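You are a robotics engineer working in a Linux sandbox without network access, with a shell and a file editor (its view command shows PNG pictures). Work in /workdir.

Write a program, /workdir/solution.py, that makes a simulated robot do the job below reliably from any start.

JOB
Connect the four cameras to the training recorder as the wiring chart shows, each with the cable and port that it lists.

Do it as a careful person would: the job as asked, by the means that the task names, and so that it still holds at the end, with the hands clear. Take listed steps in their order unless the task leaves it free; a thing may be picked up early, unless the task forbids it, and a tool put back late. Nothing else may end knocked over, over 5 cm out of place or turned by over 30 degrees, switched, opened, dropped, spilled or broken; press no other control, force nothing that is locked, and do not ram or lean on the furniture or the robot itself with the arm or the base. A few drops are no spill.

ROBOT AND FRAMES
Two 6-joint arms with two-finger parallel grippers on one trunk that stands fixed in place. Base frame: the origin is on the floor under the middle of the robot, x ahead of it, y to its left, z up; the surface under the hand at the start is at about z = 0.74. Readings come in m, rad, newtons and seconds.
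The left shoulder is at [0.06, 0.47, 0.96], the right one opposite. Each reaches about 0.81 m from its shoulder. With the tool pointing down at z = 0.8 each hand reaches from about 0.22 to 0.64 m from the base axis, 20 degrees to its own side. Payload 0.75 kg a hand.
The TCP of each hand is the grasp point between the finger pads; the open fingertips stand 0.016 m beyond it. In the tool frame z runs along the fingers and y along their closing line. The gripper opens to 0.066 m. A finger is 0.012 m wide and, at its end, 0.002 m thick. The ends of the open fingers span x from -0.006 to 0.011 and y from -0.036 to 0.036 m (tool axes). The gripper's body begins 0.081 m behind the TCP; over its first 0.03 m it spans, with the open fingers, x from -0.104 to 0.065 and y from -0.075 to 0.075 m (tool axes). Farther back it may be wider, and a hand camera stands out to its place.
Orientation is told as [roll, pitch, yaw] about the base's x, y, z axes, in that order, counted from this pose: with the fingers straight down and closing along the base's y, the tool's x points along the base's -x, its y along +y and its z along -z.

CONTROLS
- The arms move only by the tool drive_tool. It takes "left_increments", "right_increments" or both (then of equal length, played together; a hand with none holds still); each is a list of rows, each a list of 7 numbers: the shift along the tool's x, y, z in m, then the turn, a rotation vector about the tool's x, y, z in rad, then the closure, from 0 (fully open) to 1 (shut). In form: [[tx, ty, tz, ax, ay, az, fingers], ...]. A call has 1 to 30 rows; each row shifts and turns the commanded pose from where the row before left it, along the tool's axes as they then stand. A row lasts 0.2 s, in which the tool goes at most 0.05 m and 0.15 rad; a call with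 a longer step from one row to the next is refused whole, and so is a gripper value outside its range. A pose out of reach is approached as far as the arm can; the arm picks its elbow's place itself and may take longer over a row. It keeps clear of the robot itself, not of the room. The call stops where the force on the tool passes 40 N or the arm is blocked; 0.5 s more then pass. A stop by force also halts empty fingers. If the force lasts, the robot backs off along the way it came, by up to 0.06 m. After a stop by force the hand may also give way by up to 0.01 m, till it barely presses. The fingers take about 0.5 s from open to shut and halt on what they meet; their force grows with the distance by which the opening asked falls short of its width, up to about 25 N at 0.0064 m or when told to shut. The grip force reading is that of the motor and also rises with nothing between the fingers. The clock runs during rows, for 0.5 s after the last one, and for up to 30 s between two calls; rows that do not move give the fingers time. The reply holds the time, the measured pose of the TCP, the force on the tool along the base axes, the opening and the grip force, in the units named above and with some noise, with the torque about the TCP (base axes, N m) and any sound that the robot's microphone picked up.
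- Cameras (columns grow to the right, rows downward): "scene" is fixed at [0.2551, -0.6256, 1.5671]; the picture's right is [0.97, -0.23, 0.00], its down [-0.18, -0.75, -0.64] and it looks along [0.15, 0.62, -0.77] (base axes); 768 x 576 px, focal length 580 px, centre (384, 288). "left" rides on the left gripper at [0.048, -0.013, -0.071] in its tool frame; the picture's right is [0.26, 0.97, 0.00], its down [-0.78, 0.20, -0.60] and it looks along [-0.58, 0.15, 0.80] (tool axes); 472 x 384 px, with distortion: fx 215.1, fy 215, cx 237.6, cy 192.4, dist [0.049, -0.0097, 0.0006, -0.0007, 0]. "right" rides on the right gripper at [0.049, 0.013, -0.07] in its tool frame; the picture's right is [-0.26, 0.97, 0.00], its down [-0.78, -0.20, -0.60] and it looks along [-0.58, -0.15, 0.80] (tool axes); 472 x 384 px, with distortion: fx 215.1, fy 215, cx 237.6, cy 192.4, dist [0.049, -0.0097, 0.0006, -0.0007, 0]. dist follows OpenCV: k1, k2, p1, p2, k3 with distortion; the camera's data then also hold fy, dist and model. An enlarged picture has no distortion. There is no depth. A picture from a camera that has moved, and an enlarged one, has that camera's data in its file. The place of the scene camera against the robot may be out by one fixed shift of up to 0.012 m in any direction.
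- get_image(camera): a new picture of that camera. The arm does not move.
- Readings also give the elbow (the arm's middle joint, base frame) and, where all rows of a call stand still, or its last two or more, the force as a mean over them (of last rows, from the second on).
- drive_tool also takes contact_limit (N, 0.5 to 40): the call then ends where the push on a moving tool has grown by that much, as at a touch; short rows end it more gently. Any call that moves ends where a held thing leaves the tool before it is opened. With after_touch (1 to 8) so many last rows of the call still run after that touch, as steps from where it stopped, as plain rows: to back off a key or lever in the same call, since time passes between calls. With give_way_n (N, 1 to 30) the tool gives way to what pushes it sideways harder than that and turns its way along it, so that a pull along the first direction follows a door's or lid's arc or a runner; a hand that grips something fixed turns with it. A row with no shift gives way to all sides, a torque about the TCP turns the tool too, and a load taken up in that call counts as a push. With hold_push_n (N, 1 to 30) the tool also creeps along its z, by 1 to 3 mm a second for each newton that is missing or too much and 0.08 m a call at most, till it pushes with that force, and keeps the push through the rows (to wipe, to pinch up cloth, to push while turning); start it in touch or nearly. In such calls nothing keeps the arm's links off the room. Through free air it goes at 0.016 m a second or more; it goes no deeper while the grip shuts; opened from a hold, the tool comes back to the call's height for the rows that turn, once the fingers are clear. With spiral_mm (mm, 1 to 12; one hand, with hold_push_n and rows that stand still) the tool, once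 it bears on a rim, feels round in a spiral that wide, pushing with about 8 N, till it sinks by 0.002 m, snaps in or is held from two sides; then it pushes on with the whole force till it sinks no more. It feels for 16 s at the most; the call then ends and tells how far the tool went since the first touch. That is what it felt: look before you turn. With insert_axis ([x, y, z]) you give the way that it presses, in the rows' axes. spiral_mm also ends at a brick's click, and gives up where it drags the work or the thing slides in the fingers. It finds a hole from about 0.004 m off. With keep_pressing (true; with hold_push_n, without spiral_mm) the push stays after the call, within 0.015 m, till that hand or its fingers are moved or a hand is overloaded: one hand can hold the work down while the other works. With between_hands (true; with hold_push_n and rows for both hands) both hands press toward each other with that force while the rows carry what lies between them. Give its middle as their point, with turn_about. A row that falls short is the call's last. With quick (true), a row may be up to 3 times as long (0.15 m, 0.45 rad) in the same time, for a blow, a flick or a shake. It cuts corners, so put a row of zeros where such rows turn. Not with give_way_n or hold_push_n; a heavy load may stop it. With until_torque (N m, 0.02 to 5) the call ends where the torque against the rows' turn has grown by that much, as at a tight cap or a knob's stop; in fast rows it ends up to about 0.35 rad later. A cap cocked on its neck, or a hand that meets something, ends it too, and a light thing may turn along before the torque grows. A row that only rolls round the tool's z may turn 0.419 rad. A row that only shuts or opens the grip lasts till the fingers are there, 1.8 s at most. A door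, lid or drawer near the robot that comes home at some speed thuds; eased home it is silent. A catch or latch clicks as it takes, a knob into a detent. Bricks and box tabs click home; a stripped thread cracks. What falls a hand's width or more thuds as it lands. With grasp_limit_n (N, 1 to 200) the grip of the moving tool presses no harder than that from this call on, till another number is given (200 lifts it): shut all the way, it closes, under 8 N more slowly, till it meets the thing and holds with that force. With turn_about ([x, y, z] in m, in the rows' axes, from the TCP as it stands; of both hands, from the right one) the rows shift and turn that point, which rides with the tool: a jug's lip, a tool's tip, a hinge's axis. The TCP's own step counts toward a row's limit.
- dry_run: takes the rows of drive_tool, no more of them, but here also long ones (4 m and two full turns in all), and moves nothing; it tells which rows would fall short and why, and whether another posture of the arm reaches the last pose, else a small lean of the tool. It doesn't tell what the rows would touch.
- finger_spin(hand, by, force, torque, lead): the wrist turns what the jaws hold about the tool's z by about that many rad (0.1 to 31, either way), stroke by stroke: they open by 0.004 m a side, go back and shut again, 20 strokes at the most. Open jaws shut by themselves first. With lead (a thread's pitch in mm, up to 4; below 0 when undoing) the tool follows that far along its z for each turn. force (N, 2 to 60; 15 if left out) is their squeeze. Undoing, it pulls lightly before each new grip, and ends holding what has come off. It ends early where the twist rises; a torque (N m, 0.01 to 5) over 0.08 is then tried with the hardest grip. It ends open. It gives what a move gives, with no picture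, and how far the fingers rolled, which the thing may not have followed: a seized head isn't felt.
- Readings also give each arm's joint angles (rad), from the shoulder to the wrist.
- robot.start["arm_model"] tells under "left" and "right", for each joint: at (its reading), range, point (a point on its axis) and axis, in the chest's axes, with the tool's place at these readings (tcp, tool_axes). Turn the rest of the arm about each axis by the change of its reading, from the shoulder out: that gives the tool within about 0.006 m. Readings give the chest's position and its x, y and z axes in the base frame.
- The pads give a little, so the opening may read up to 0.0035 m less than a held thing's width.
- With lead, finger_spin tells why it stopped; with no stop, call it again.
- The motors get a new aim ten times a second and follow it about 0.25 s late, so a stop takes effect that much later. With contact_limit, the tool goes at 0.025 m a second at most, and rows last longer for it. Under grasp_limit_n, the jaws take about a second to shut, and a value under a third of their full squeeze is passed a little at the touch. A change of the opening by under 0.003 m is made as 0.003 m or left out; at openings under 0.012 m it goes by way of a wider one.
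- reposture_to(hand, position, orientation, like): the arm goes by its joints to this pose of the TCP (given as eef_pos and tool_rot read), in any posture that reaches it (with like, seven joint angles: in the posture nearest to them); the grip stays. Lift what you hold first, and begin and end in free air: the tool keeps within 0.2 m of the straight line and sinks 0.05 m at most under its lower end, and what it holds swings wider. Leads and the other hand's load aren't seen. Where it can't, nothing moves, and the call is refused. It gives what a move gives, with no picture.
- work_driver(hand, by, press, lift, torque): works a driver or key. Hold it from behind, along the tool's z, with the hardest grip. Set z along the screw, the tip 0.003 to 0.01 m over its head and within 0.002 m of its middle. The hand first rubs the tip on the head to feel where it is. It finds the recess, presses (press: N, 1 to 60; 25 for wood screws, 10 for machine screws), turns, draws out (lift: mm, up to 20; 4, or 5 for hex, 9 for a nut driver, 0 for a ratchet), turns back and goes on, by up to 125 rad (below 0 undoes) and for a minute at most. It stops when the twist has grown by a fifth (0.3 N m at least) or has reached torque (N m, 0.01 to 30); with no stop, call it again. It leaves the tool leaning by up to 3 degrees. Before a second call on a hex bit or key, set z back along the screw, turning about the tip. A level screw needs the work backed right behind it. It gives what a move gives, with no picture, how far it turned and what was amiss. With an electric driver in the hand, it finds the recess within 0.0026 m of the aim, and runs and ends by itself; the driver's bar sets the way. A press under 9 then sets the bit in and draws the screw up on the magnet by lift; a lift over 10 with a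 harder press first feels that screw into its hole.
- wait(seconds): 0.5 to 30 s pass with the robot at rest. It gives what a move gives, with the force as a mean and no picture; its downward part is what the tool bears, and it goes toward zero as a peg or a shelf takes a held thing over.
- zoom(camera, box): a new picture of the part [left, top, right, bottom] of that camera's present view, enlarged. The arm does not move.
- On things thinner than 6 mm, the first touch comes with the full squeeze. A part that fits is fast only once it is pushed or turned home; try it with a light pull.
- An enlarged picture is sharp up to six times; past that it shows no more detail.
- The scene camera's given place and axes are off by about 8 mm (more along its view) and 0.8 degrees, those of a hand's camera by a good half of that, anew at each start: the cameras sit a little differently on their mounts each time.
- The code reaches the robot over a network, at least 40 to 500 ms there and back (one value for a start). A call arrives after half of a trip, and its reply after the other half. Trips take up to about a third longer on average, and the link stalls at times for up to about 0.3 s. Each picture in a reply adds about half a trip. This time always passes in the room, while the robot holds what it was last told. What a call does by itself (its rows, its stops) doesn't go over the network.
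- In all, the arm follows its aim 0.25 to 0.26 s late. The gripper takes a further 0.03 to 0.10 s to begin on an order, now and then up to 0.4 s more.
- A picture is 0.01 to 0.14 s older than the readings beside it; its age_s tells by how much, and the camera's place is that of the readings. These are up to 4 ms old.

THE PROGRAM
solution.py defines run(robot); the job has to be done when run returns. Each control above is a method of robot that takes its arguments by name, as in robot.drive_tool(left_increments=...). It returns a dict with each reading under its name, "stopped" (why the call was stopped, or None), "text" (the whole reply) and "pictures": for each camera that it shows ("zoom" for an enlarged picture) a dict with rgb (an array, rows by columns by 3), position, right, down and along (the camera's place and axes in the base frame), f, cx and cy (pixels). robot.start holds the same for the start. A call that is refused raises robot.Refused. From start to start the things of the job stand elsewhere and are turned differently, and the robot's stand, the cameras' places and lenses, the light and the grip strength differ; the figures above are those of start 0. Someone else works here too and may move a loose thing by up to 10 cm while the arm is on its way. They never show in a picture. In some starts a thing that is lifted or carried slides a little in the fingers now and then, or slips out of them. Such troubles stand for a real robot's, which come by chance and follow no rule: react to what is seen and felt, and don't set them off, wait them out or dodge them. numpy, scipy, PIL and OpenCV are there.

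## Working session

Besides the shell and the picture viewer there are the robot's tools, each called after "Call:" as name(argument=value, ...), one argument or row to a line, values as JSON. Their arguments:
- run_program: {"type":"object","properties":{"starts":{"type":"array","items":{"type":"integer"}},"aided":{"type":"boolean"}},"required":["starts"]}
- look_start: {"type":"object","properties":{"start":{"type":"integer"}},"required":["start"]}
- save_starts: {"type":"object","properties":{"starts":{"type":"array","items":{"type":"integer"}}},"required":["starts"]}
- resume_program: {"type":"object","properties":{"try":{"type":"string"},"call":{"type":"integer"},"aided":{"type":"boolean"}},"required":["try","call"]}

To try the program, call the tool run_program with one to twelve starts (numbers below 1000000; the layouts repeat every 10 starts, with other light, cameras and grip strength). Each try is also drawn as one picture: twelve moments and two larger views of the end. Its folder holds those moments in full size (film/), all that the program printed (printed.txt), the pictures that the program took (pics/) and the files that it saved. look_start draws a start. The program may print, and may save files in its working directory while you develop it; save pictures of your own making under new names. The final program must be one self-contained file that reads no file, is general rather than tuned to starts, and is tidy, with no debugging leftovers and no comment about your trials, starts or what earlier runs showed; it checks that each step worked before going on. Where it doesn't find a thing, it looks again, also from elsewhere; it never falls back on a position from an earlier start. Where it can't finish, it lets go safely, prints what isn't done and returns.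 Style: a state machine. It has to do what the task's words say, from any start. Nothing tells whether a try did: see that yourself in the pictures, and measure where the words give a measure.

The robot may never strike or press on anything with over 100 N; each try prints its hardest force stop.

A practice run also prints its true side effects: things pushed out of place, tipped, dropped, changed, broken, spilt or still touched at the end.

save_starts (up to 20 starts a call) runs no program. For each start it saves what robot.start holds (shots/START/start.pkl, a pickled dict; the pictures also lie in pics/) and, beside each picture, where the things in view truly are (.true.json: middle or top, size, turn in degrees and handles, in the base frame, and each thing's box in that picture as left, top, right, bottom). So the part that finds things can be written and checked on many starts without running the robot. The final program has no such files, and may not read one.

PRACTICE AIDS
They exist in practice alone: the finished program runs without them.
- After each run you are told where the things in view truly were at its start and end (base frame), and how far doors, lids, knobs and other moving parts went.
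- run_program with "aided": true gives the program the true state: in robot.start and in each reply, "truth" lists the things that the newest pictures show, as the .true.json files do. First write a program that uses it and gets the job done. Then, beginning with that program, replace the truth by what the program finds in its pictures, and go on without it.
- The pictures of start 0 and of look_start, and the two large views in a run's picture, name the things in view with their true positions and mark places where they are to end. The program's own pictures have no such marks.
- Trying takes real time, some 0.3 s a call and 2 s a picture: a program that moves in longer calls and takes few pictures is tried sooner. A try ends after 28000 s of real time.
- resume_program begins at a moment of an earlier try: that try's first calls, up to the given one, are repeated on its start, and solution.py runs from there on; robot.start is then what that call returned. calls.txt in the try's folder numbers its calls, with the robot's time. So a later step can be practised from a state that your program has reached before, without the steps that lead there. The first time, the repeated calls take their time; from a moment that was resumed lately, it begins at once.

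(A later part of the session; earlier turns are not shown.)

View /workdir/runs/022_start0/film.png

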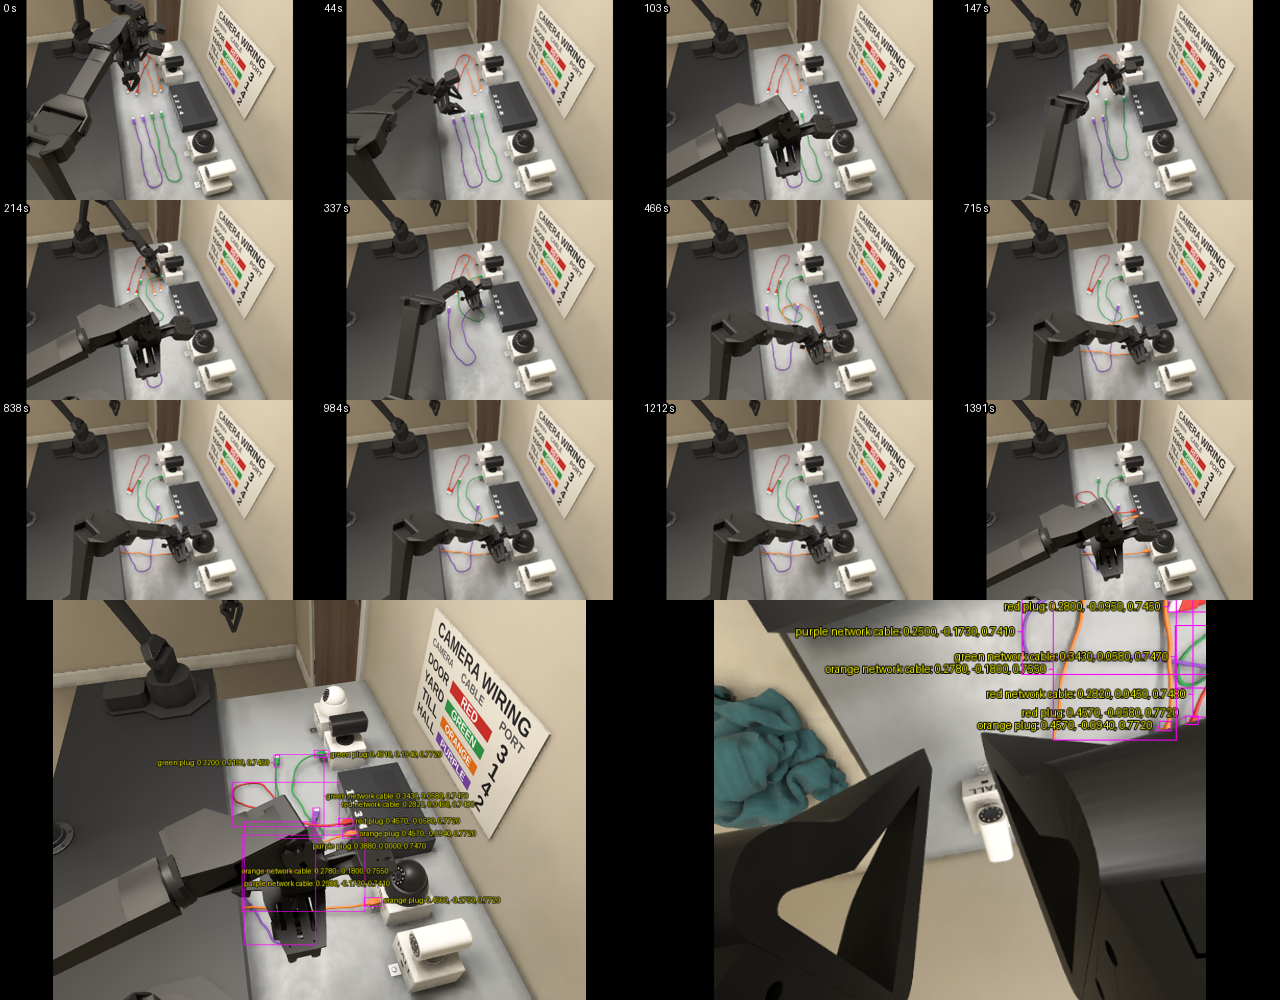

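```bash
cd /workdir; ls -la --time-style=full-iso runs/022_start0 | cut -c24-; ls --time-style=full-iso -l runs/022_start0/v | awk 'NR%25==2{print $7,$9}'; sed -n '/^\[59\]/,/^\[88\]/p' runs/022_start0/dbg.txt | cut -c1-200 | grep -v survey; sed -n '/^\[249\]/,/^\[267\]/p' runs/022_start0/dbg.txt | cut -c1-200;  sed -n '/^\[330\]/,/^\[342\]/p' runs/022_start0/dbg.txt | cut -c1-200; grep near runs/022_start0/dbg.txt | sed 's/the //g;s/ cable.s//g' | cut -c1-330
```

```text
nt     4096 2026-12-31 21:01:20.521068970 +0000 .
nt     4096 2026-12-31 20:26:24.496992362 +0000 ..
nt    15879 1970-01-01 00:00:00.000000000 +0000 calls.txt
nt    33370 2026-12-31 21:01:00.876848682 +0000 dbg.txt
nt     4096 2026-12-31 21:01:20.465068967 +0000 film
nt  1190447 1970-01-01 00:00:00.000000000 +0000 film.png
nt 72788139 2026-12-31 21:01:03.193068336 +0000 log.pkl
nt    20480 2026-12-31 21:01:00.188810473 +0000 pics
nt      105 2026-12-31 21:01:03.165068335 +0000 printed.txt
nt    69841 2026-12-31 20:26:24.501254863 +0000 solution.py
nt    12288 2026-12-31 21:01:00.213068227 +0000 v
20:27:24.220994544 0056_survey.jpg
20:29:05.450648690 0120_align.jpg
20:32:20.898887790 0190_held.jpg
20:34:29.902637801 0257_align.jpg
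20:39:43.273462943 0328_align.jpg
20:43:24.084439521 0395_stuck.jpg
20:46:59.713810559 0459_align.jpg
20:51:23.388117883 0531_align.jpg
20:55:46.070019356 0603_align.jpg
20:58:47.711968479 0664_held.jpg
[59] ## pick the green cable's recorder port right (25, 0, 0) direct [ 0.408 -0.05 ] 88 -10.2
[61] -- grasp t 108 cpu 6
[61] grasp the green cable's recorder port (25, 0, 0) True [403.3 -35.7 745.5] ypr [88.  0.  0.]
[63] lying 0.91 140 0.97 [401.5 -36.7 745.8] ypr [86.8 -1.8 -1.2]
[63] opening 0.025849999999999998 0.0 0.0
[65] lying 0.94 170 0.92 [400.3 -37.5 746.3] ypr [86.8 -1.4 -1.5]
[67] down [ 0.6  0.3  1.3  1.4 -2.8 -0.2]
[68] -- lift t 117 cpu 7
[68] width 0.0129
[70] held 143 0.79 [-1.5 -0.2 -0.2] ypr [-0.2 -0.7 -1.5] w 0.0129
[70] -- carry t 118 cpu 7
[71] -- align t 123 cpu 7
[73] held 104 1.0 [ 0.1 -0.5 -1.3] ypr [ 0.5 -1.7 -1.2] w 0.0129
[73] socket 0.9 149 1.0 [462.5  16.5 771.3] ypr [-0.2 -1.3  0.7] tip [-28.4   7.5  -0.6]
[75] held 110 0.97 [ 0.5 -0.7 -1.6] ypr [ 0.5 -1.9 -1.3] w 0.0129
[75] socket 0.93 125 1.0 [462.9  16.3 771.3] ypr [-0.3 -0.8  0.6] tip [-15.9   4.4  -2.7]
[77] held 103 0.86 [ 0.4 -0.5 -1.4] ypr [ 1.2 -3.8 -0.5] w 0.0129
[77] socket 0.91 100 1.0 [463.5  16.4 771.2] ypr [-0.4 -0.6  0.6] tip [-9.5  3.8 -1.7]
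[77] -- enter t 128 cpu 7
[80] before [-1.4 -0.7  0.5]
[81] enter [ 3.3 -3.4 -0.9]
[81] -- seat t 134 cpu 7
[82] seat 10 [ 3.4 -3.2 -1.2] [-21.1, -15.1, 4.3] None
[83] seat 15 [ 3.5 -3.2 -1.3] [-29.3, -20.0, 4.3] None
[84] seat 20 [ 3.7 -3.1 -1.9] [-29.1, -11.6, 3.9] None
[85]    [stopped] stopped in row 3 (right hand): the force on the tool passed its limit at 40 N (the readings are from after the stop); the commanded pose is now the me
[85] seat 25 [ 3.1 -2.8 -2.2] [-3.9, -7.0, -0.1] stopped in row 3 (right hand): the force on the tool passed its limit at 40 N (the readings are from after the stop); the commanded pose is now the mea
[86] eased [ 3.6 -1.4 -2.5]
[87] held 128 1.0 [-1.2 -0.4 -0.2] ypr [-0.6 -2.9 -1. ] w 0.0129
[87] ## seated [ 2.1 -1.7 -1.4]
[87] -- release t 142 cpu 7
[95] -- approach t 152 cpu 8
[96] ## pick the green cable's camera left (25, -15, 0) direct [0.34  0.062] 76 -15.7
[98] -- setback t 161 cpu 8
[98] ## setback
[98] -- let_go t 161 cpu 8
[104] -- approach t 171 cpu 8
[104] ## pick the green cable's camera left (25, -15, -17) direct [0.443 0.04 ] 76 -14.3
[106] -- grasp t 176 cpu 9
[106] grasp the green cable's camera (25, -15, -17) True [433.2  47.2 745.5] ypr [76.  0.  0.]
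[108] lying 0.91 136 0.96 [431.2  47.9 746.3] ypr [74.9  0.1 -0.2]
[108] opening 0.029018067022990875 0.0 0.0
[110] lying 0.93 166 0.97 [430.4  48.4 746.6] ypr [74.8  0.5 -0.2]
[112] down [ 0.4  0.4 -0.1  0.6  0.9  0.6]
[113] -- lift t 184 cpu 9
[113] width 0.0138
[115] held 180 0.95 [ 0.2  1.5 -5. ] ypr [ 2.5 -0.2 13.7] w 0.0135
[115] -- carry t 186 cpu 9
[116] -- align t 190 cpu 9
[118] held 120 1.0 [ 0.5  1.6 -5.2] ypr [ 2.8 -0.5 13.7] w 0.0135
[118] socket 0.97 58 1.0 [461.7 187.6 775.4] ypr [-1.  -0.7 -1. ] tip [-27.3  -7.1  -6.1]
[120] held 130 1.0 [ 0.4  1.6 -5.1] ypr [ 2.8 -0.6 13.9] w 0.0135
[120] socket 0.96 61 1.0 [463.  188.5 776.1] ypr [-1.  -0.8 -1.1] tip [-18.1  -6.3  -3.9]
[122] held 140 1.0 [ 0.4  1.6 -5.1] ypr [ 2.8 -1.  13.6] w 0.0135
[122] socket 0.96 50 1.0 [463.5 189.1 776.5] ypr [-1.  -0.9 -1.1] tip [-8.2 -4.5 -3.3]
[122] -- enter t 195 cpu 9
[125] before [-3.5  0.1 -0.9]
[126] enter [1.6 0.9 0.9]
[127] enter [1.9 0.5 1.2]
[128] enter [0.6 1.  1.3]
[129] enter [1.2 1.  2.7]
[130] enter [2.1 1.4 1. ]
[131] ## not entered
[133] -- align t 229 cpu 9
[135] held 109 0.94 [ 0.2  1.4 -5.6] ypr [2.4 0.3 9.6] w 0.0132
[135] socket 0.97 57 1.0 [462.5 187.6 776. ] ypr [-1.1 -0.9 -1.2] tip [-27.5  -6.8  -2.8]
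[137] held 117 0.94 [ 0.4  1.4 -5.7] ypr [2.3 0.2 9.6] w 0.0132
[137] socket 0.97 61 1.0 [462.  187.6 775.3] ypr [-1.1 -0.8 -1.2] tip [-16.1  -5.2  -2.2]
[139] held 132 0.95 [ 0.4  1.4 -5.7] ypr [2.3 0.  9.6] w 0.0132
[139] socket 0.96 50 1.0 [462.3 188.1 775.5] ypr [-1.1 -0.8 -1.2] tip [-7.7 -4.9 -3.6]
[139] -- enter t 234 cpu 10
[142] before [-1.9 -0.   0.3]
[143] enter [2.  1.5 0.4]
[144] enter [2.5 1.6 0.5]
[145] enter [1.7 2.  0.6]
[146] enter [1.9 2.5 1.3]
[147] enter [2.3 1.9 0.7]
[148] ## not entered
[150] -- align t 268 cpu 10
[152] held 96 0.91 [-0.4  0.6 -5.7] ypr [1.  1.  3.9] w 0.0129
[152] socket 0.98 57 1.0 [461.2 187.5 775. ] ypr [-1.2 -0.6 -1.2] tip [-28.4  -5.6  -3. ]
[154] held 102 0.87 [-0.2  0.6 -5.8] ypr [1.  0.9 4. ] w 0.0129
[154] socket 0.96 61 1.0 [461.8 187.5 774.7] ypr [-1.3 -0.5 -1.2] tip [-17.7  -4.4  -3.5]
[156] held 117 0.92 [-0.   0.7 -5.9] ypr [0.9 0.7 3.9] w 0.0129
[156] socket 0.96 45 1.0 [462.3 187.7 774.8] ypr [-1.3 -0.6 -1.2] tip [-7.7 -4.4 -2.8]
[156] -- enter t 273 cpu 10
[159] before [-2.5 -0.3  0. ]
[160] enter [ 0.4  2.1 -0.2]
[161] enter [2.  1.4 2. ]
[162] enter [4.  1.  1.5]
[162] -- seat t 291 cpu 10
[163] seat 10 [5.  1.6 1.3] [-13.4, 4.6, 3.6] None
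[164] seat 15 [6.1 1.4 1.3] [-19.8, 3.9, 4.4] None
[165] seat 20 [8.5 2.1 1.4] [-22.9, 4.9, 6.9] None
[166] seat 25 [9.  1.9 1.1] [-28.2, 1.9, 5.9] None
[167] eased [8.9 1.5 0.8]
[168] held 131 0.85 [-1.4  0.  -6.3] ypr [-1.   2.3  2.9] w 0.0129
[168] ## seated [7.5 0.4 0.1]
[168] -- release t 299 cpu 10
[176] -- approach t 310 cpu 11
[177] ## pick the purple cable's recorder port right (25, 0, 0) direct [ 0.306 -0.056] 88 -7.7
[179] -- grasp t 319 cpu 11
[179] grasp the purple cable's recorder port (25, 0, 0) True [307.  -37.1 745.5] ypr [88.  0.  0.]
[181] lying 0.92 143 0.99 [305.  -39.1 745.5] ypr [87.1 -1.4 -1.1]
[181] opening 0.025849999999999998 0.0 0.0027680304
[183] lying 0.89 177 0.97 [303.8 -40.2 745.8] ypr [87.  -0.8 -1.5]
[187] down [-0.8 -0.4 -0.5 -0.7 -2.9 -0.5]
[188] -- lift t 330 cpu 11
[188] width 0.0129
[190] held 151 0.83 [-0.9 -0.   0.8] ypr [ 0.2 -0.4 -1.3] w 0.0129
[190] -- carry t 332 cpu 11
[191] -- align t 337 cpu 11
[193] held 102 1.0 [ 0.6 -0.3 -0.2] ypr [ 0.8 -1.3 -1.1] w 0.0129
[193] socket 0.9 149 1.0 [462.4 -20.1 771.5] ypr [-0.4 -1.1  0.7] tip [-27.5   8.7  -2.4]
[195] held 109 0.98 [-0.  -0.2  0.2] ypr [ 0.5 -0.6 -1.4] w 0.0129
[195] socket 0.94 114 1.0 [462.8 -19.8 771.3] ypr [-0.4 -0.6  0.7] tip [-17.5   4.1  -1.8]
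[197] held 94 0.81 [ 2.4 -0.6 -0.9] ypr [ 2.7 -6.9  0.3] w 0.0129
[197] socket 0.91 104 1.0 [463.2 -19.7 771.4] ypr [-0.5 -0.6  0.6] tip [-7.3  4.1 -3.2]
[197] -- enter t 341 cpu 12
[200] before [ 0.2 -1.6 -0.2]
[201] enter [ 4.  -3.2  1.8]
[201] -- seat t 348 cpu 12
[202] seat 10 [ 4.5 -4.1  1.2] [-21.7, -17.3, 3.5] None
[203] seat 15 [ 4.8 -3.9  1.1] [-14.4, 2.8, 7.0] None
[204] seat 20 [ 4.9 -3.9  1. ] [-28.7, -11.1, 4.1] None
[205] seat 25 [ 4.9 -4.   1.1] [-35.1, -13.6, 4.5] None
[206] eased [ 3.7 -1.7  0.7]
[207] held 132 1.0 [ 0.1 -0.5  0.1] ypr [-0.5 -1.2 -1. ] w 0.0129
[207] ## seated [ 1.5 -2.3  0.6]
[207] -- release t 356 cpu 12
[215] -- approach t 367 cpu 12
[216] ## pick the orange cable's camera left (25, 15, 9) relay [0.396 0.101] -92 -5.2
[218] -- grasp t 375 cpu 12
[218] grasp the orange cable's camera (25, 15, 0) False [394.3  91.3 745.5] ypr [-92.   0.   0.]
[220] lying 0.86 148 0.99 [392.   97.1 747.9] ypr [-91.1  -0.7   1. ]
[220] opening 0.029018067022990875 0.0 0.0
[222] lying 0.95 178 0.99 [391.2  97.1 748.1] ypr [-91.1  -0.5   1.4]
[225] down [-0.3  1.9 -0.5 -2.9 -5.3  1.8]
[226] -- lift t 385 cpu 12
[226] width 0.0129
[228] held 175 0.99 [-0.5  0.3  0.2] ypr [ 0.8 -0.9  0.3] w 0.0129
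[228] -- lay_down t 387 cpu 13
[228] ## lay down [ 290.  -100.   745.5] ypr [-90.   0.   0.]
[230] -- let_go t 392 cpu 13
[238] -- approach t 406 cpu 13
[239] ## pick the orange cable's camera right (25, 0, 0) direct [ 0.297 -0.109] -108 -7.4
[241] -- grasp t 415 cpu 14
[241] grasp the orange cable's camera (25, 15, 0) True [286.8 -87.8 745.5] ypr [-108.    0.    0.]
[243] lying 0.89 125 1.0 [285.5 -93.4 740.9] ypr [-107.2    3.5   -0.2]
[243] opening 0.029018067022990875 0.0 0.0
[245] lying 0.95 161 1.0 [285.8 -94.1 742. ] ypr [-107.2    3.9   -0.2]
[247] down [-0.4  0.7  0.4 -3.4 -2.   0.3]
[248] -- lift t 424 cpu 14
[248] width 0.0129
[250] held 112 0.71 [ 3.7  0.4 -1. ] ypr [ 1.4  3.9 -1. ] w 0.0129
[250] -- carry t 425 cpu 14
[251] -- align t 430 cpu 14
[253] held 95 0.97 [ 3.8  0.1 -1.1] ypr [ 0.8  3.9 -1.1] w 0.0129
[253] socket 0.98 56 1.0 [ 460.  -273.2  770.7] ypr [-0.3 -0.4  0.7] tip [-26.9   7.   -3.8]
[255] held 99 0.96 [ 3.6  0.1 -0.9] ypr [ 0.7  3.9 -1. ] w 0.0129
[255] socket 0.97 60 1.0 [ 460.  -273.2  770.8] ypr [-0.3 -0.2  0.8] tip [-18.3   6.1  -3.3]
[257] held 116 0.97 [ 3.9  0.1 -1.1] ypr [ 0.7  3.6 -1. ] w 0.0129
[257] socket 0.96 45 1.0 [ 460.7 -273.2  771.4] ypr [-0.3 -0.1  0.8] tip [-9.   3.6 -3.2]
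[257] -- enter t 435 cpu 14
[260] before [-2.  -0.2  0.9]
[261] enter [ 1.4 -1.8  1.6]
[262] enter [ 1.6 -3.4  1.7]
[263] enter [ 1.4 -3.9  1.6]
[264] enter [ 1.4 -3.3  0.6]
[265] enter [ 1.5 -2.2  2.7]
[266] ## not entered
[268] -- align t 469 cpu 14
[270] held 101 1.0 [ 3.7 -0.2 -0.9] ypr [-0.4  3.5 -1. ] w 0.0129
[270] socket 0.98 55 1.0 [ 460.4 -273.2  770.8] ypr [-0.3  0.   0.9] tip [-29.1   5.7  -1.3]
[272] held 105 1.0 [ 3.6 -0.2 -0.8] ypr [-0.4  3.5 -1.1] w 0.0129
[272] socket 0.96 61 1.0 [ 460.6 -273.2  771.3] ypr [-0.2  0.2  0.9] tip [-17.1   4.7  -4. ]
[274] held 116 0.97 [ 3.7 -0.3 -0.9] ypr [-0.4  3.3 -1. ] w 0.0129
[274] socket 0.96 45 1.0 [ 461.2 -272.8  772. ] ypr [-0.2  0.2  1. ] tip [-8.8  5.1 -2.3]
[274] -- enter t 474 cpu 15
[277] before [-1.5  0.5 -0.2]
[278] enter [ 1.8 -0.7  0.8]
[279] enter [ 1.6 -1.1  0.6]
[280] enter [ 1.3 -2.6  0.2]
[281] enter [ 1.3 -1.1 -0. ]
[282] enter [ 1.3 -2.3  1.4]
[283] ## not entered
[285] -- align t 508 cpu 15
[287] held 98 0.99 [ 3.9 -0.4 -1.3] ypr [-0.5  4.  -0.8] w 0.0129
[287] socket 0.98 55 1.0 [ 460.8 -273.3  771. ] ypr [-0.2  0.2  0.9] tip [-28.6   5.9  -1.8]
[289] held 105 0.98 [ 3.4 -0.3 -1. ] ypr [-0.6  4.1 -0.9] w 0.0129
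[289] socket 0.97 60 1.0 [ 461.  -273.1  771.5] ypr [-0.2  0.3  0.9] tip [-17.7   4.5  -3.1]
[291] held 116 0.98 [ 3.7 -0.3 -1.1] ypr [-0.5  3.9 -0.8] w 0.0129
[291] socket 0.96 47 1.0 [ 460.7 -272.8  771.9] ypr [-0.2  0.3  0.9] tip [-8.9  4.3 -3.3]
[291] -- enter t 513 cpu 15
[294] before [-2.6  0.6 -0.4]
[295] enter [ 1.5 -1.5  1.5]
[296] enter [ 2.3 -0.6  1.4]
[297] enter [ 1.4 -1.6  0.2]
[298] enter [ 1.6 -1.2 -0.3]
[299] enter [ 1.8 -1.5  1.9]
[300] ## not entered
[302] -- lay_down t 547 cpu 15
[302] ## lay down [ 290.  -120.   745.5] ypr [-90.   0.   0.]
[304] -- let_go t 554 cpu 16
[312] -- approach t 567 cpu 16
[312] ## pick the orange cable's recorder port right (32, 15, 17) direct [ 0.447 -0.158] -76 -7.8
[314] -- grasp t 571 cpu 16
[314] grasp the orange cable's recorder port (25, 0, 9) True [ 438.1 -156.7  745.5] ypr [-76.   0.   0.]
[316] lying 0.89 127 1.0 [ 442.5 -161.6  741.9] ypr [-77.1   0.3   0.4]
[316] opening 0.025849999999999998 0.0 0.0
[318] lying 0.94 173 1.0 [ 442.4 -161.9  743. ] ypr [-77.    0.8   0.2]
[320] down [ 1.1  0.1  0.1 -1.8 -1.   4.1]
[321] -- lift t 580 cpu 16
[321] width 0.0135
[323] held 162 0.91 [ 0.4 -0.5 -2.6] ypr [-0.7  1.1 -5.3] w 0.0132
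[323] -- carry t 582 cpu 16
[324] -- align t 587 cpu 16
[326] held 100 0.98 [ 0.8 -0.7 -2.8] ypr [-0.9  0.8 -4.8] w 0.0132
[326] socket 0.91 147 1.0 [461.7 -92.2 771.8] ypr [-0.6 -1.   0.7] tip [-30.6   6.7  -3.2]
[328] held 111 1.0 [ 0.3 -0.6 -2.4] ypr [-1.1  0.9 -4.8] w 0.0132
[328] socket 0.93 148 1.0 [462.  -91.9 772.3] ypr [-0.7 -1.1  0.6] tip [-18.2   4.2  -3.5]
[330] held 120 1.0 [ 0.3 -0.5 -2.4] ypr [-1.1  1.  -4.9] w 0.0132
[330] socket 0.92 118 1.0 [462.2 -91.9 772.2] ypr [-0.7 -1.1  0.6] tip [-8.4  4.7 -2.2]
[330] -- enter t 592 cpu 17
[333] before [-1.9 -0.9 -0.8]
[334] enter [ 1.1 -2.6 -0.5]
[335] enter [3.2 0.  0.2]
[335] -- seat t 603 cpu 17
[336] seat 10 [ 6.7 -0.2  0.5] [-12.2, -8.1, 2.5] None
[337] seat 15 [ 8.8 -0.1  0.5] [-16.3, -4.3, 3.0] None
[338] seat 20 [12.6 -0.3  0.6] [-19.8, -4.5, 1.0] None
[339]    [text] heard: snap
[339] seat 25 [15.2 -0.2  0.4] [-30.6, -7.9, 5.5] None
[340] eased [15.   0.2  0.4]
[341] held 127 0.77 [ 0.1 -0.3 -2.5] ypr [-0.5  1.6 -2.9] w 0.0132
[341] ## seated [14.8  0.6  0.1]
[341] -- release t 612 cpu 17
[349] -- approach t 622 cpu 17
[349] ## pick the orange cable's camera right (25, 0, 0) direct [ 0.286 -0.125] -100 -15.2
[351] -- grasp t 628 cpu 17
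[351] grasp the orange cable's camera (25, 0, 0) True [ 283.3 -122.6  745.5] ypr [-100.    0.    0.]
[353] lying 0.91 112 0.93 [ 282.2 -128.2  741.2] ypr [-100.2    3.8   -0.1]
[353] opening 0.025849999999999998 0.0 0.0
[355] lying 0.95 150 0.99 [ 282.1 -128.9  741.8] ypr [-100.3    3.8   -0.8]
[359] down [ 0.3 -1.6 -0.5  3.6  0.4 -1.7]
[360] -- lift t 640 cpu 17
[360] width 0.0129
[362] held 127 0.74 [ 0.5 -0.1 -0.2] ypr [-0.1  4.5 -0.4] w 0.0129
[362] -- carry t 641 cpu 17
[363] -- align t 647 cpu 17
[365] held 102 1.0 [ 0.7 -0.2 -0.3] ypr [-0.5  4.3 -0.5] w 0.0129
[365] socket 0.98 59 1.0 [ 460.1 -273.1  770.6] ypr [-0.3 -0.3  0.6] tip [-26.1   8.5  -3. ]
[367] held 109 1.0 [ 0.4 -0.2 -0.2] ypr [-0.5  4.4 -0.4] w 0.0129
[367] socket 0.97 61 1.0 [ 460.3 -273.1  771.1] ypr [-0.2 -0.1  0.8] tip [-17.3   4.8  -3.8]
[369] held 121 1.0 [ 0.7 -0.3 -0.3] ypr [-0.5  4.2 -0.3] w 0.0129
[369] socket 0.96 46 1.0 [ 460.7 -272.9  771.6] ypr [-0.2  0.1  0.8] tip [-9.   5.  -2.2]
[369] -- enter t 652 cpu 18
[372] before [-1.4 -0.  -0.1]
[373] enter [ 1.4 -1.6  0. ]
[374] enter [ 2.1 -0.5  1.6]
[375] enter [ 2.  -0.7  1.4]
[376] enter [2.2 0.  1.4]
[377] enter [ 1.4 -1.6  1.5]
[378] ## not entered
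[380] -- align t 686 cpu 18
[382] held 101 0.99 [ 0.7 -0.2 -0.4] ypr [-0.4  4.4 -0.5] w 0.0129
[382] socket 0.98 56 1.0 [ 460.3 -273.3  770.9] ypr [-0.2  0.1  0.9] tip [-28.6   7.3  -2.3]
[384] held 111 0.99 [ 0.4 -0.2 -0.2] ypr [-0.4  4.5 -0.6] w 0.0129
[384] socket 0.96 61 1.0 [ 460.7 -272.8  771.5] ypr [-0.2  0.2  0.8] tip [-16.6   3.8  -2.2]
[386] held 114 0.99 [ 0.6 -0.2 -0.3] ypr [-0.4  4.3 -0.5] w 0.0129
[386] socket 0.96 49 1.0 [ 460.8 -273.   771.6] ypr [-0.3  0.3  0.9] tip [-8.   4.3 -3.9]
[386] -- enter t 690 cpu 18
[389] before [-1.8  0.5  0.5]
[390] enter [ 1.4 -1.2  0.7]
[391] enter [ 2.  -0.6  0.6]
[392] enter [ 1.1 -1.9  1.8]
[393] enter [ 2.3 -0.3  0.5]
[394] enter [ 1.  -0.4  1.6]
[395] ## not entered
[397] -- align t 725 cpu 18
< truncated lines 303-655 >
...3.1  0.8]
[412] ## not entered
[414] -- lay_down t 763 cpu 19
[414] ## lay down [ 270.  -160.   745.5] ypr [-90.   0.   0.]
[416] -- let_go t 770 cpu 19
[420] -- survey t 775 cpu 19
[422] survey right -0.11 [('orange', 0.94, 0.307, -0.177, -48)]
[424] survey right 0.11 [('red', 0.95, 0.268, 0.141, -124)]
[424] -- approach t 783 cpu 19
[424] ## pick the orange cable's camera right (25, 0, 0) direct [ 0.307 -0.177] -48 -15.7
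[426] -- grasp t 788 cpu 20
[426] grasp the orange cable's camera (25, 0, 0) True [ 301.1 -177.6  745.5] ypr [-48.   0.   0.]
[428] lying 0.9 127 1.0 [ 303.4 -182.1  741.7] ypr [-49.1   0.   -0.3]
[428] opening 0.025849999999999998 0.0 0.0
[430] lying 0.92 168 0.98 [ 303.5 -181.9  743.2] ypr [-49.    0.8   0.6]
[432] down [ 0.3 -0.8 -0.5 -1.4  2.1 -1.4]
[433] -- lift t 797 cpu 20
[433] width 0.0129
[435] held 167 0.93 [ 0.3 -0.1  0.5] ypr [-0.1  1.2  0.3] w 0.0129
[435] -- carry t 798 cpu 20
[436] -- align t 802 cpu 20
[438] held 100 1.0 [ 0.8 -0.2  0.2] ypr [-0.3  1.   0.3] w 0.0129
[438] socket 0.97 58 1.0 [ 461.6 -273.2  771.5] ypr [-0.4 -0.5  0.8] tip [-31.9   2.5  -6.9]
[440] held 107 1.0 [ 0.5 -0.2  0.4] ypr [-0.3  1.1  0.3] w 0.0129
[440] socket 0.97 61 1.0 [ 462.  -272.7  772.2] ypr [-0.3 -0.3  0.9] tip [-17.6   5.9  -4.1]
[442] held 114 1.0 [ 0.4 -0.1  0.4] ypr [-0.3  0.8  0.3] w 0.0129
[442] socket 0.97 48 1.0 [ 462.3 -272.9  772.4] ypr [-0.3 -0.3  0.9] tip [-9.2  4.1 -3.1]
[442] -- enter t 807 cpu 20
[445] before [-1.  -1.5  0. ]
[446] enter [ 1.4 -1.1  0.8]
[447] enter [1.9 0.6 0.2]
[448] enter [ 1.2 -0.8  0.2]
[449] enter [ 2.  -0.1  0.9]
[450] enter [ 1.7 -0.5  2. ]
[451] ## not entered
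[453] -- align t 841 cpu 20
[455] held 103 1.0 [ 0.6 -0.2  0.3] ypr [-0.2  1.2 -0.1] w 0.0129
[455] socket 0.98 57 1.0 [ 461.8 -272.7  772. ] ypr [-0.3 -0.1  0.9] tip [-27.3   7.2  -2.4]
[457] held 107 1.0 [ 0.7 -0.2  0.2] ypr [-0.2  1.1 -0.1] w 0.0129
[457] socket 0.97 61 1.0 [ 462.2 -272.8  772.3] ypr [-0.3 -0.1  0.9] tip [-19.3   3.3  -4.5]
[459] held 116 1.0 [ 0.5 -0.1  0.3] ypr [-0.2  0.9 -0.1] w 0.0129
[459] socket 0.97 46 1.0 [ 462.3 -272.9  772.4] ypr [-0.3 -0.1  1. ] tip [-8.3  3.3 -3. ]
[459] -- enter t 846 cpu 21
[462] before [-1.4 -0.5  0.4]
[463] enter [ 1.9 -0.8  1.1]
[464] enter [2.8 0.3 0.6]
[465] enter [ 1.8 -0.9  1. ]
[466] enter [ 2.3 -0.3  1.1]
[467] enter [ 1.1 -1.6  1.5]
[468] ## not entered
[470] -- align t 880 cpu 21
[472] held 104 1.0 [ 0.6 -0.2  0.3] ypr [-0.3  1.  -0.3] w 0.0129
[472] socket 0.97 57 1.0 [ 461.7 -272.9  772. ] ypr [-0.3  0.1  0.9] tip [-27.7   7.6  -1.8]
[474] held 108 1.0 [ 0.3 -0.1  0.5] ypr [-0.3  1.1 -0.3] w 0.0129
[474] socket 0.97 61 1.0 [ 462.4 -272.9  772.5] ypr [-0.4  0.   0.9] tip [-18.3   2.   -2.7]
[476] held 113 1.0 [ 0.5 -0.2  0.4] ypr [-0.3  0.9 -0.3] w 0.0129
[476] socket 0.96 66 1.0 [ 461.9 -272.7  772.7] ypr [-0.1  0.4  0.9] tip [-8.3  4.1 -4.5]
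[476] -- enter t 884 cpu 21
[479] before [-0.2 -0.5  0.6]
[480] enter [ 1.  -0.3  0.6]
[481] enter [1.9 0.4 0.9]
[482] enter [ 0.9 -0.6 -0.7]
[483] enter [ 0.9 -0.9  0.4]
[484] enter [ 2.  -0.2  2.2]
[485] ## not entered
[487] -- lay_down t 918 cpu 21
[487] ## lay down [ 370.  -240.   745.5] ypr [-45.   0.   0.]
[489] -- let_go t 924 cpu 22
[493] -- survey t 930 cpu 22
[495] survey right -0.11 [('orange', 0.9, 0.383, -0.235, -32)]
[497] survey right 0.11 [('red', 0.93, 0.269, 0.141, -124)]
[497] -- approach t 935 cpu 22
[497] ## pick the orange cable's camera right (25, 0, 0) direct [ 0.383 -0.235] -32 -17.6
[499] -- grasp t 939 cpu 22
[499] grasp the orange cable's camera (25, 0, 0) True [ 378.7 -237.5  745.5] ypr [-32.   0.   0.]
[501] lying 0.93 118 0.89 [ 380.  -240.2  743.5] ypr [-33.8   3.1   0.7]
[501] opening 0.025849999999999998 0.0 0.0
[503] lying 0.95 163 0.98 [ 380.  -240.3  744.3] ypr [-33.7   3.6   1. ]
[506] down [ 0.6  0.7  0.5 -2.2  2.   1.1]
[507] -- lift t 949 cpu 22
[507] width 0.0129
[509] held 171 0.99 [ 0.7 -0.  -1.8] ypr [0.  3.9 0.8] w 0.0129
[509] -- carry t 951 cpu 22
[510] -- align t 955 cpu 22
[512] held 101 1.0 [ 1.  -0.1 -1.9] ypr [-0.1  3.8  0.7] w 0.0129
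[512] socket 0.98 57 1.0 [ 460.2 -273.2  770.7] ypr [-0.3 -0.4  0.8] tip [-27.6   7.7  -4.2]
[514] held 112 1.0 [ 0.6 -0.  -1.7] ypr [-0.2  3.8  0.7] w 0.0129
[514] socket 0.97 61 1.0 [ 460.9 -273.1  771.4] ypr [-0.3 -0.1  0.8] tip [-17.8   4.3  -2.3]
[516] held 117 1.0 [ 0.9 -0.1 -1.9] ypr [-0.1  3.5  0.6] w 0.0129
[516] socket 0.97 47 1.0 [ 461.4 -272.5  771.8] ypr [-0.3 -0.1  0.9] tip [-9.3  3.6 -3.2]
[516] -- enter t 959 cpu 23
[519] before [-2.5 -0.7  0.2]
[520] enter [ 0.9 -0.9  1.5]
[521] enter [2.1 0.  1.2]
[522] enter [ 2.2 -0.4  1.2]
[523] enter [ 2.4 -0.   1. ]
[524] enter [ 1.7 -0.4  1.8]
[525] ## not entered
[527] -- align t 993 cpu 23
[529] held 101 1.0 [ 0.8 -0.2 -2.1] ypr [-0.3  4.6 -0.1] w 0.0129
[529] socket 0.98 56 1.0 [ 460.6 -273.1  771.2] ypr [-0.3  0.   0.9] tip [-27.3   8.   -3. ]
[531] held 109 1.0 [ 0.7 -0.2 -2. ] ypr [-0.3  4.6 -0.3] w 0.0129
[531] socket 0.96 61 1.0 [ 461.1 -272.6  771.1] ypr [-0.2  0.2  0.8] tip [-17.1   4.   -3.4]
[533] held 116 1.0 [ 0.9 -0.2 -2.1] ypr [-0.2  4.3 -0.1] w 0.0129
[533] socket 0.96 50 1.0 [ 461.1 -272.8  771.1] ypr [-0.3  0.3  0.9] tip [-8.8  5.3 -3.6]
[533] -- enter t 998 cpu 23
[536] before [-2.2 -1.4 -0.6]
[537] enter [ 1.9 -0.6  0.2]
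[538] enter [1.6 0.3 2.2]
[539] enter [ 1.1 -0.3  1.9]
[540] enter [2.6 0.3 1.2]
[541] enter [ 1.4 -0.6  1.4]
[542] ## not entered
[544] -- align t 1032 cpu 23
[546] held 102 1.0 [ 0.6 -0.1 -2.1] ypr [-0.3  5.  -0.4] w 0.0129
[546] socket 0.98 56 1.0 [ 460.5 -273.2  770.9] ypr [-0.3  0.3  0.9] tip [-27.6   5.   -2.3]
[548] held 109 1.0 [ 0.6 -0.1 -2.1] ypr [-0.3  5.  -0.4] w 0.0129
[548] socket 0.97 61 1.0 [ 460.9 -273.1  771.1] ypr [-0.2  0.4  0.8] tip [-16.8   6.   -3.4]
[550] held 113 1.0 [ 0.7 -0.2 -2.2] ypr [-0.2  4.7 -0.3] w 0.0129
[550] socket 0.96 54 1.0 [ 460.3 -272.9  771.6] ypr [-0.1  0.7  0.9] tip [-9.5  3.  -4.4]
[550] -- enter t 1037 cpu 24
[553] before [-2.9  1.2 -0.2]
[554] enter [ 1.7 -2.4  1.5]
[555] enter [ 2.8 -0.5  0.5]
[556] enter [ 1.5 -2.7  1.7]
[557] enter [ 2.3 -0.7  0.7]
[558] enter [ 1.8 -2.6  2.1]
[559] ## not entered
[561] -- lay_down t 1070 cpu 24
[561] ## lay down [ 390.  -240.   745.5] ypr [-30.   0.   0.]
[563] -- let_go t 1075 cpu 24
[567] -- survey t 1081 cpu 24
[569] survey right -0.11 [('orange', 0.94, 0.402, -0.231, -20)]
[571] survey right 0.11 [('red', 0.94, 0.257, 0.153, -108)]
[571] -- approach t 1087 cpu 24
[571] ## pick the orange cable's camera right (25, 0, 0) direct [ 0.402 -0.231] -20 -18.1
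[573] -- grasp t 1090 cpu 24
[573] grasp the orange cable's camera (25, 0, 0) True [ 399.5 -234.2  745.5] ypr [-20.   0.   0.]
[575] lying 0.95 123 0.94 [ 399.8 -235.8  743.8] ypr [-20.6   2.6   1.1]
[575] opening 0.025849999999999998 0.0 0.0
[577] lying 0.93 168 0.97 [ 399.2 -236.   744.8] ypr [-20.6   3.1   1.2]
[580] down [-0.1  0.2 -0.3  0.8  0.1  3.1]
[581] -- lift t 1100 cpu 25
[581] width 0.0129
[583] held 169 0.99 [ 1.  -0.1 -0.4] ypr [-0.2  3.2  0.8] w 0.0129
[583] -- carry t 1102 cpu 25
[584] -- align t 1105 cpu 25
[586] held 100 0.99 [ 1.1 -0.1 -0.5] ypr [-0.2  3.2  0.8] w 0.0129
[586] socket 0.98 56 1.0 [ 460.4 -273.4  770.9] ypr [-0.4 -0.5  0.8] tip [-28.7   8.   -3.7]
[588] held 106 0.98 [ 0.9 -0.1 -0.4] ypr [-0.3  3.2  0.8] w 0.0129
[588] socket 0.97 61 1.0 [ 461.  -272.7  771.3] ypr [-0.3 -0.2  0.8] tip [-17.    4.5  -3.3]
[590] held 115 1.0 [ 1.1 -0.1 -0.5] ypr [-0.2  3.   0.8] w 0.0129
[590] socket 0.96 48 1.0 [ 461.3 -272.7  771.8] ypr [-0.4 -0.1  0.9] tip [-8.5  4.7 -3.3]
[590] -- enter t 1110 cpu 25
[593] before [-1.7  0.8  0.3]
[594] enter [ 1.8 -0.9  1.3]
[595] enter [ 2.3 -0.2  0.3]
[596] enter [1.7 0.4 1.6]
[597] enter [ 1.6 -0.4  0.9]
[598] enter [ 1.4 -1.   2.3]
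[599] ## not entered
[601] -- align t 1144 cpu 25
[603] held 100 0.98 [ 1.1 -0.2 -0.6] ypr [-0.2  3.4  0.1] w 0.0129
[603] socket 0.98 56 1.0 [ 460.9 -273.   771. ] ypr [-0.3  0.1  0.9] tip [-29.8   4.9  -2.9]
[605] held 106 1.0 [ 0.8 -0.1 -0.4] ypr [-0.3  3.4  0. ] w 0.0129
[605] socket 0.97 61 1.0 [ 461.2 -273.1  771.4] ypr [-0.3  0.2  0.9] tip [-16.9   4.3  -3.8]
[607] held 112 0.99 [ 1.1 -0.2 -0.5] ypr [-0.2  3.2 -0. ] w 0.0129
[607] socket 0.96 50 1.0 [ 461.4 -272.9  772.1] ypr [-0.2  0.2  1. ] tip [-9.5  4.7 -4. ]
[607] -- enter t 1148 cpu 25
[610] before [-2.1  0.4 -0.2]
[611] enter [ 1.4 -1.3  0.7]
[612] enter [ 1.9 -1.   0.6]
[613] enter [ 1.5 -1.1  0.7]
[614] enter [ 2.4 -0.4  0.8]
[615] enter [ 1.8 -0.6  1.4]
[616] ## not entered
[618] -- align t 1182 cpu 25
[620] held 103 0.98 [ 1.1 -0.2 -0.5] ypr [-0.2  3.3 -0.2] w 0.0129
[620] socket 0.98 56 1.0 [ 461.  -272.8  771.3] ypr [-0.2  0.2  0.9] tip [-27.4   6.4  -0.4]
[622] held 105 0.99 [ 1.  -0.2 -0.5] ypr [-0.2  3.3 -0.2] w 0.0129
[622] socket 0.96 61 1.0 [ 461.2 -272.7  771.9] ypr [-0.2  0.3  0.9] tip [-17.    4.3  -4.5]
[624] held 109 0.97 [ 1.2 -0.2 -0.6] ypr [-0.2  3.  -0.3] w 0.0129
[624] socket 0.97 48 1.0 [ 461.2 -272.8  771.9] ypr [-0.2  0.2  0.9] tip [-10.1   4.7  -3.1]
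[624] -- enter t 1187 cpu 26
[627] before [-3.3 -0.7 -0.7]
[628] enter [2.4 0.1 1.4]
[629] enter [ 2.2 -0.4  1. ]
[630] enter [ 2.4 -0.5  1.8]
[631] enter [ 2.  -0.6  0.5]
[632] enter [ 2.  -1.1  2.5]
[633] ## not entered
[635] -- lay_down t 1221 cpu 26
[635] ## lay down [ 410.  -240.   745.5] ypr [-15.   0.   0.]
[637] -- let_go t 1226 cpu 26
[641] -- survey t 1232 cpu 26
[643] survey right -0.11 [('orange', 0.95, 0.416, -0.234, -16)]
[645] survey right 0.11 [('red', 0.96, 0.268, 0.141, -124)]
[645] -- approach t 1237 cpu 26
[645] ## pick the orange cable's camera right (25, 0, 0) direct [ 0.416 -0.234] -16 -18.4
[647] -- grasp t 1240 cpu 26
[647] grasp the orange cable's camera (25, 0, 0) True [ 414.8 -236.4  745.5] ypr [-16.   0.   0.]
[649] lying 0.93 136 0.99 [ 414.8 -237.3  744.6] ypr [-14.4   2.1   1.4]
[649] opening 0.025849999999999998 0.0 0.0
[651] lying 0.96 167 1.0 [ 414.5 -237.8  745.3] ypr [-14.5   2.7   1.2]
[654] down [ 0.9 -0.5  0.9  0.1  4.1  2. ]
[655] -- lift t 1251 cpu 27
[655] width 0.0129
[657] held 173 1.0 [-0.2 -0.1 -2.1] ypr [-0.2  3.1  0.7] w 0.0129
[657] -- carry t 1252 cpu 27
[658] -- align t 1255 cpu 27
[660] held 97 1.0 [ 0.3 -0.2 -2.4] ypr [-0.1  2.9  0.7] w 0.0129
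[660] socket 0.98 55 1.0 [ 460.5 -273.3  771. ] ypr [-0.4 -0.5  0.8] tip [-32.9   2.4  -7.3]
[662] held 109 1.0 [-0.3 -0.  -1.9] ypr [-0.3  3.1  0.5] w 0.0129
[662] socket 0.97 61 1.0 [ 460.9 -273.1  771.7] ypr [-0.3 -0.2  0.9] tip [-18.2   7.4  -4.2]
[664] held 117 1.0 [-0.1 -0.1 -2.1] ypr [-0.2  2.8  0.4] w 0.0129
[664] socket 0.97 50 1.0 [ 461.4 -272.8  771.7] ypr [-0.2  0.1  0.8] tip [-10.1   3.7  -3.5]
[664] -- enter t 1260 cpu 27
[667] before [-3.7 -0.6 -0.7]
[668] enter [ 2.2 -0.5  1.4]
[669] enter [3.  0.3 1.1]
[669] -- seat t 1272 cpu 27
[670] seat 10 [5.4 0.3 1.4] [-12.4, -3.8, 2.7] None
[671] seat 15 [8.2 0.4 1.1] [-14.3, -0.9, 2.3] None
[672] seat 20 [10.4  0.3  1.1] [-20.6, -3.3, 6.5] None
[673]    [text] heard: snap
[673] seat 25 [13.9  0.3  1.2] [-20.4, -0.7, 3.2] None
[674] eased [14.   0.5  1.2]
[675] held 131 0.79 [-0.4 -0.  -2.2] ypr [-0.1  4.3  0.2] w 0.0129
[675] ## seated [13.7  0.6  0.7]
[675] -- release t 1280 cpu 27
[679] -- survey t 1285 cpu 27
[681] survey right -0.11 []
[683] survey right 0.11 [('red', 0.95, 0.268, 0.141, -124)]
[683] -- approach t 1291 cpu 27
[684] ## pick the red cable's recorder port left (25, 0, 0) relay [0.268 0.141] -124 -2.7
[686] -- grasp t 1300 cpu 27
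[686] grasp the red cable's recorder port (25, 0, 0) False [254.6 146.7 745.5] ypr [-108.    0.    0.]
[688] lying 0.9 135 1.0 [253.  147.1 745.5] ypr [-107.6   -0.1    1.6]
[688] opening 0.01985 0.006 0.0057142857
[690] lying 0.81 131 0.95 [252.3 148.  745.6] ypr [-107.6    0.5    1.7]
[692] down [-1.  -0.2  0.5 -2.4  1.7  5.2]
[693] -- lift t 1309 cpu 28
[693] width 0.0129
[695] held 116 0.79 [ 5.8  0.1 -0.4] ypr [-0.1  0.7  1.2] w 0.0129
[695] -- lay_down t 1311 cpu 28
[695] ## lay down [270.  -40.  745.5] ypr [-90.   0.   0.]
[697] -- let_go t 1316 cpu 28
[701] -- survey t 1322 cpu 28
[703] survey left 0.11 [('red', 0.82, 0.274, -0.061, -88)]
[705] survey left -0.11 [('red', 0.82, 0.277, -0.056, -88)]
[705] -- approach t 1330 cpu 28
[706] ## pick the red cable's recorder port right (17, 0, 0) direct [ 0.277 -0.056] -88 -6.0
[708] -- grasp t 1338 cpu 28
[708] grasp the red cable's recorder port (17, 0, 0) True [263.2 -41.  745.5] ypr [-88.   0.   0.]
[710] lying 0.79 137 0.87 [263.3 -38.9 754. ] ypr [-90.2  -4.9  -0.5]
[710] opening 0.025849999999999998 0.0 0.0
[712] lying 0.8 164 0.85 [263.6 -39.3 755. ] ypr [-90.2  -5.4  -2.7]
[715] down [ 2.1 -0.5 -1.  -2.3  3.6 -6.2]
[716] -- lift t 1348 cpu 29
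[716] width 0.0129
[718] held 161 0.82 [-2.  -0.1  1.8] ypr [ 0.  -4.5  0. ] w 0.0129
[718] -- carry t 1350 cpu 29
[719] -- align t 1355 cpu 29
[721] held 109 0.99 [-1.8 -0.2  1.6] ypr [-0.2 -4.8  0.3] w 0.0129
[721] socket 0.86 154 1.0 [463.6 -55.7 772.5] ypr [-0.6 -1.4  0.6] tip [-31.7   8.   -1.7]
[723] held 115 1.0 [-1.8 -0.2  1.6] ypr [-0.3 -5.   0.2] w 0.0129
[723] socket 0.91 167 1.0 [463.8 -55.8 772.2] ypr [-0.7 -1.4  0.6] tip [-15.9   5.6  -3.3]
[725] held 122 1.0 [-1.9 -0.2  1.7] ypr [-0.3 -4.8  0. ] w 0.0129
[725] socket 0.92 144 0.98 [464.  -55.5 772.4] ypr [-0.5 -0.4  0.7] tip [-9.2  4.2 -2.3]
[725] -- enter t 1360 cpu 29
[728] before [-1.9  0.9 -1.4]
[729] enter [ 1.6 -2.7 -1.9]
[730] enter [ 4.5 -0.4 -0.5]
[730] -- seat t 1372 cpu 29
[731] seat 10 [ 6.5 -0.6 -0.7] [-16.7, -8.9, 0.9] None
[732] seat 15 [ 8.9 -0.9 -0.8] [-22.4, -8.4, 1.9] None
[733] seat 20 [12.5 -0.6 -0.6] [-23.4, -5.1, 3.5] None
[734]    [text] heard: snap
[734] seat 25 [15.4 -0.9 -0.8] [-33.1, -9.3, 5.0] None
[735] eased [15.  -0.4 -0.8]
[736] held 110 0.68 [-2.6  0.   2.1] ypr [-0.4 -2.9 -0.4] w 0.0129
[736] ## seated [14.4 -0.2 -0.8]
[736] -- release t 1380 cpu 29
[740] -- survey t 1385 cpu 29
[740] -- finish t 1385 cpu 29
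[41] near right [("orange camera", '[ 461.8 -271.5  770.9] ypr [-0.4 -0.7  0.6]')]
[43] near right [("orange recorder port", '[460.3 -90.9 772.8] ypr [-0.2 -0.5  0.9]'), ("red recorder port", '[460.6 -55.3 773.2] ypr [-0.3 -0.4  0.8]')]
[45] near right [("orange recorder port", '[460.5 -89.2 771.8] ypr [-0.5 -0.5  0.5]'), ("green recorder port", '[460.8  17.2 773.3] ypr [ 0.1 -0.6  1. ]'), ("red recorder port", '[460.6 -53.7 772.3] ypr [-0.3 -0.5  0.7]'), ("purple recorder port", '[460.8 -18.3 772.7] ypr [-0.2 -0.5  0.9]')]
[48] near left []
[50] near left [("green camera", '[461.8 186.5 773.1] ypr [-1.  -0.8 -0.6]')]
[52] near left [("purple recorder port", '[459.2 -29.6 777. ] ypr [-1.5 -1.7 -1.1]'), ("green recorder port", '[460.7   5.9 775.9] ypr [-1.4 -1.3 -1.1]')]
[54] near left [("red recorder port", '[461.6 -65.8 776.6] ypr [-1.3 -1.5 -1.1]'), ("orange recorder port", '[ 460.2 -101.3  777.7] ypr [-1.5 -1.8 -1.1]'), ("purple recorder port", '[462.6 -30.2 775.9] ypr [-1.1 -1.5 -0.8]'), ("green recorder port", '[463.8   5.6 775. ] ypr [-0.9 -1.4 -0.6]')]
```

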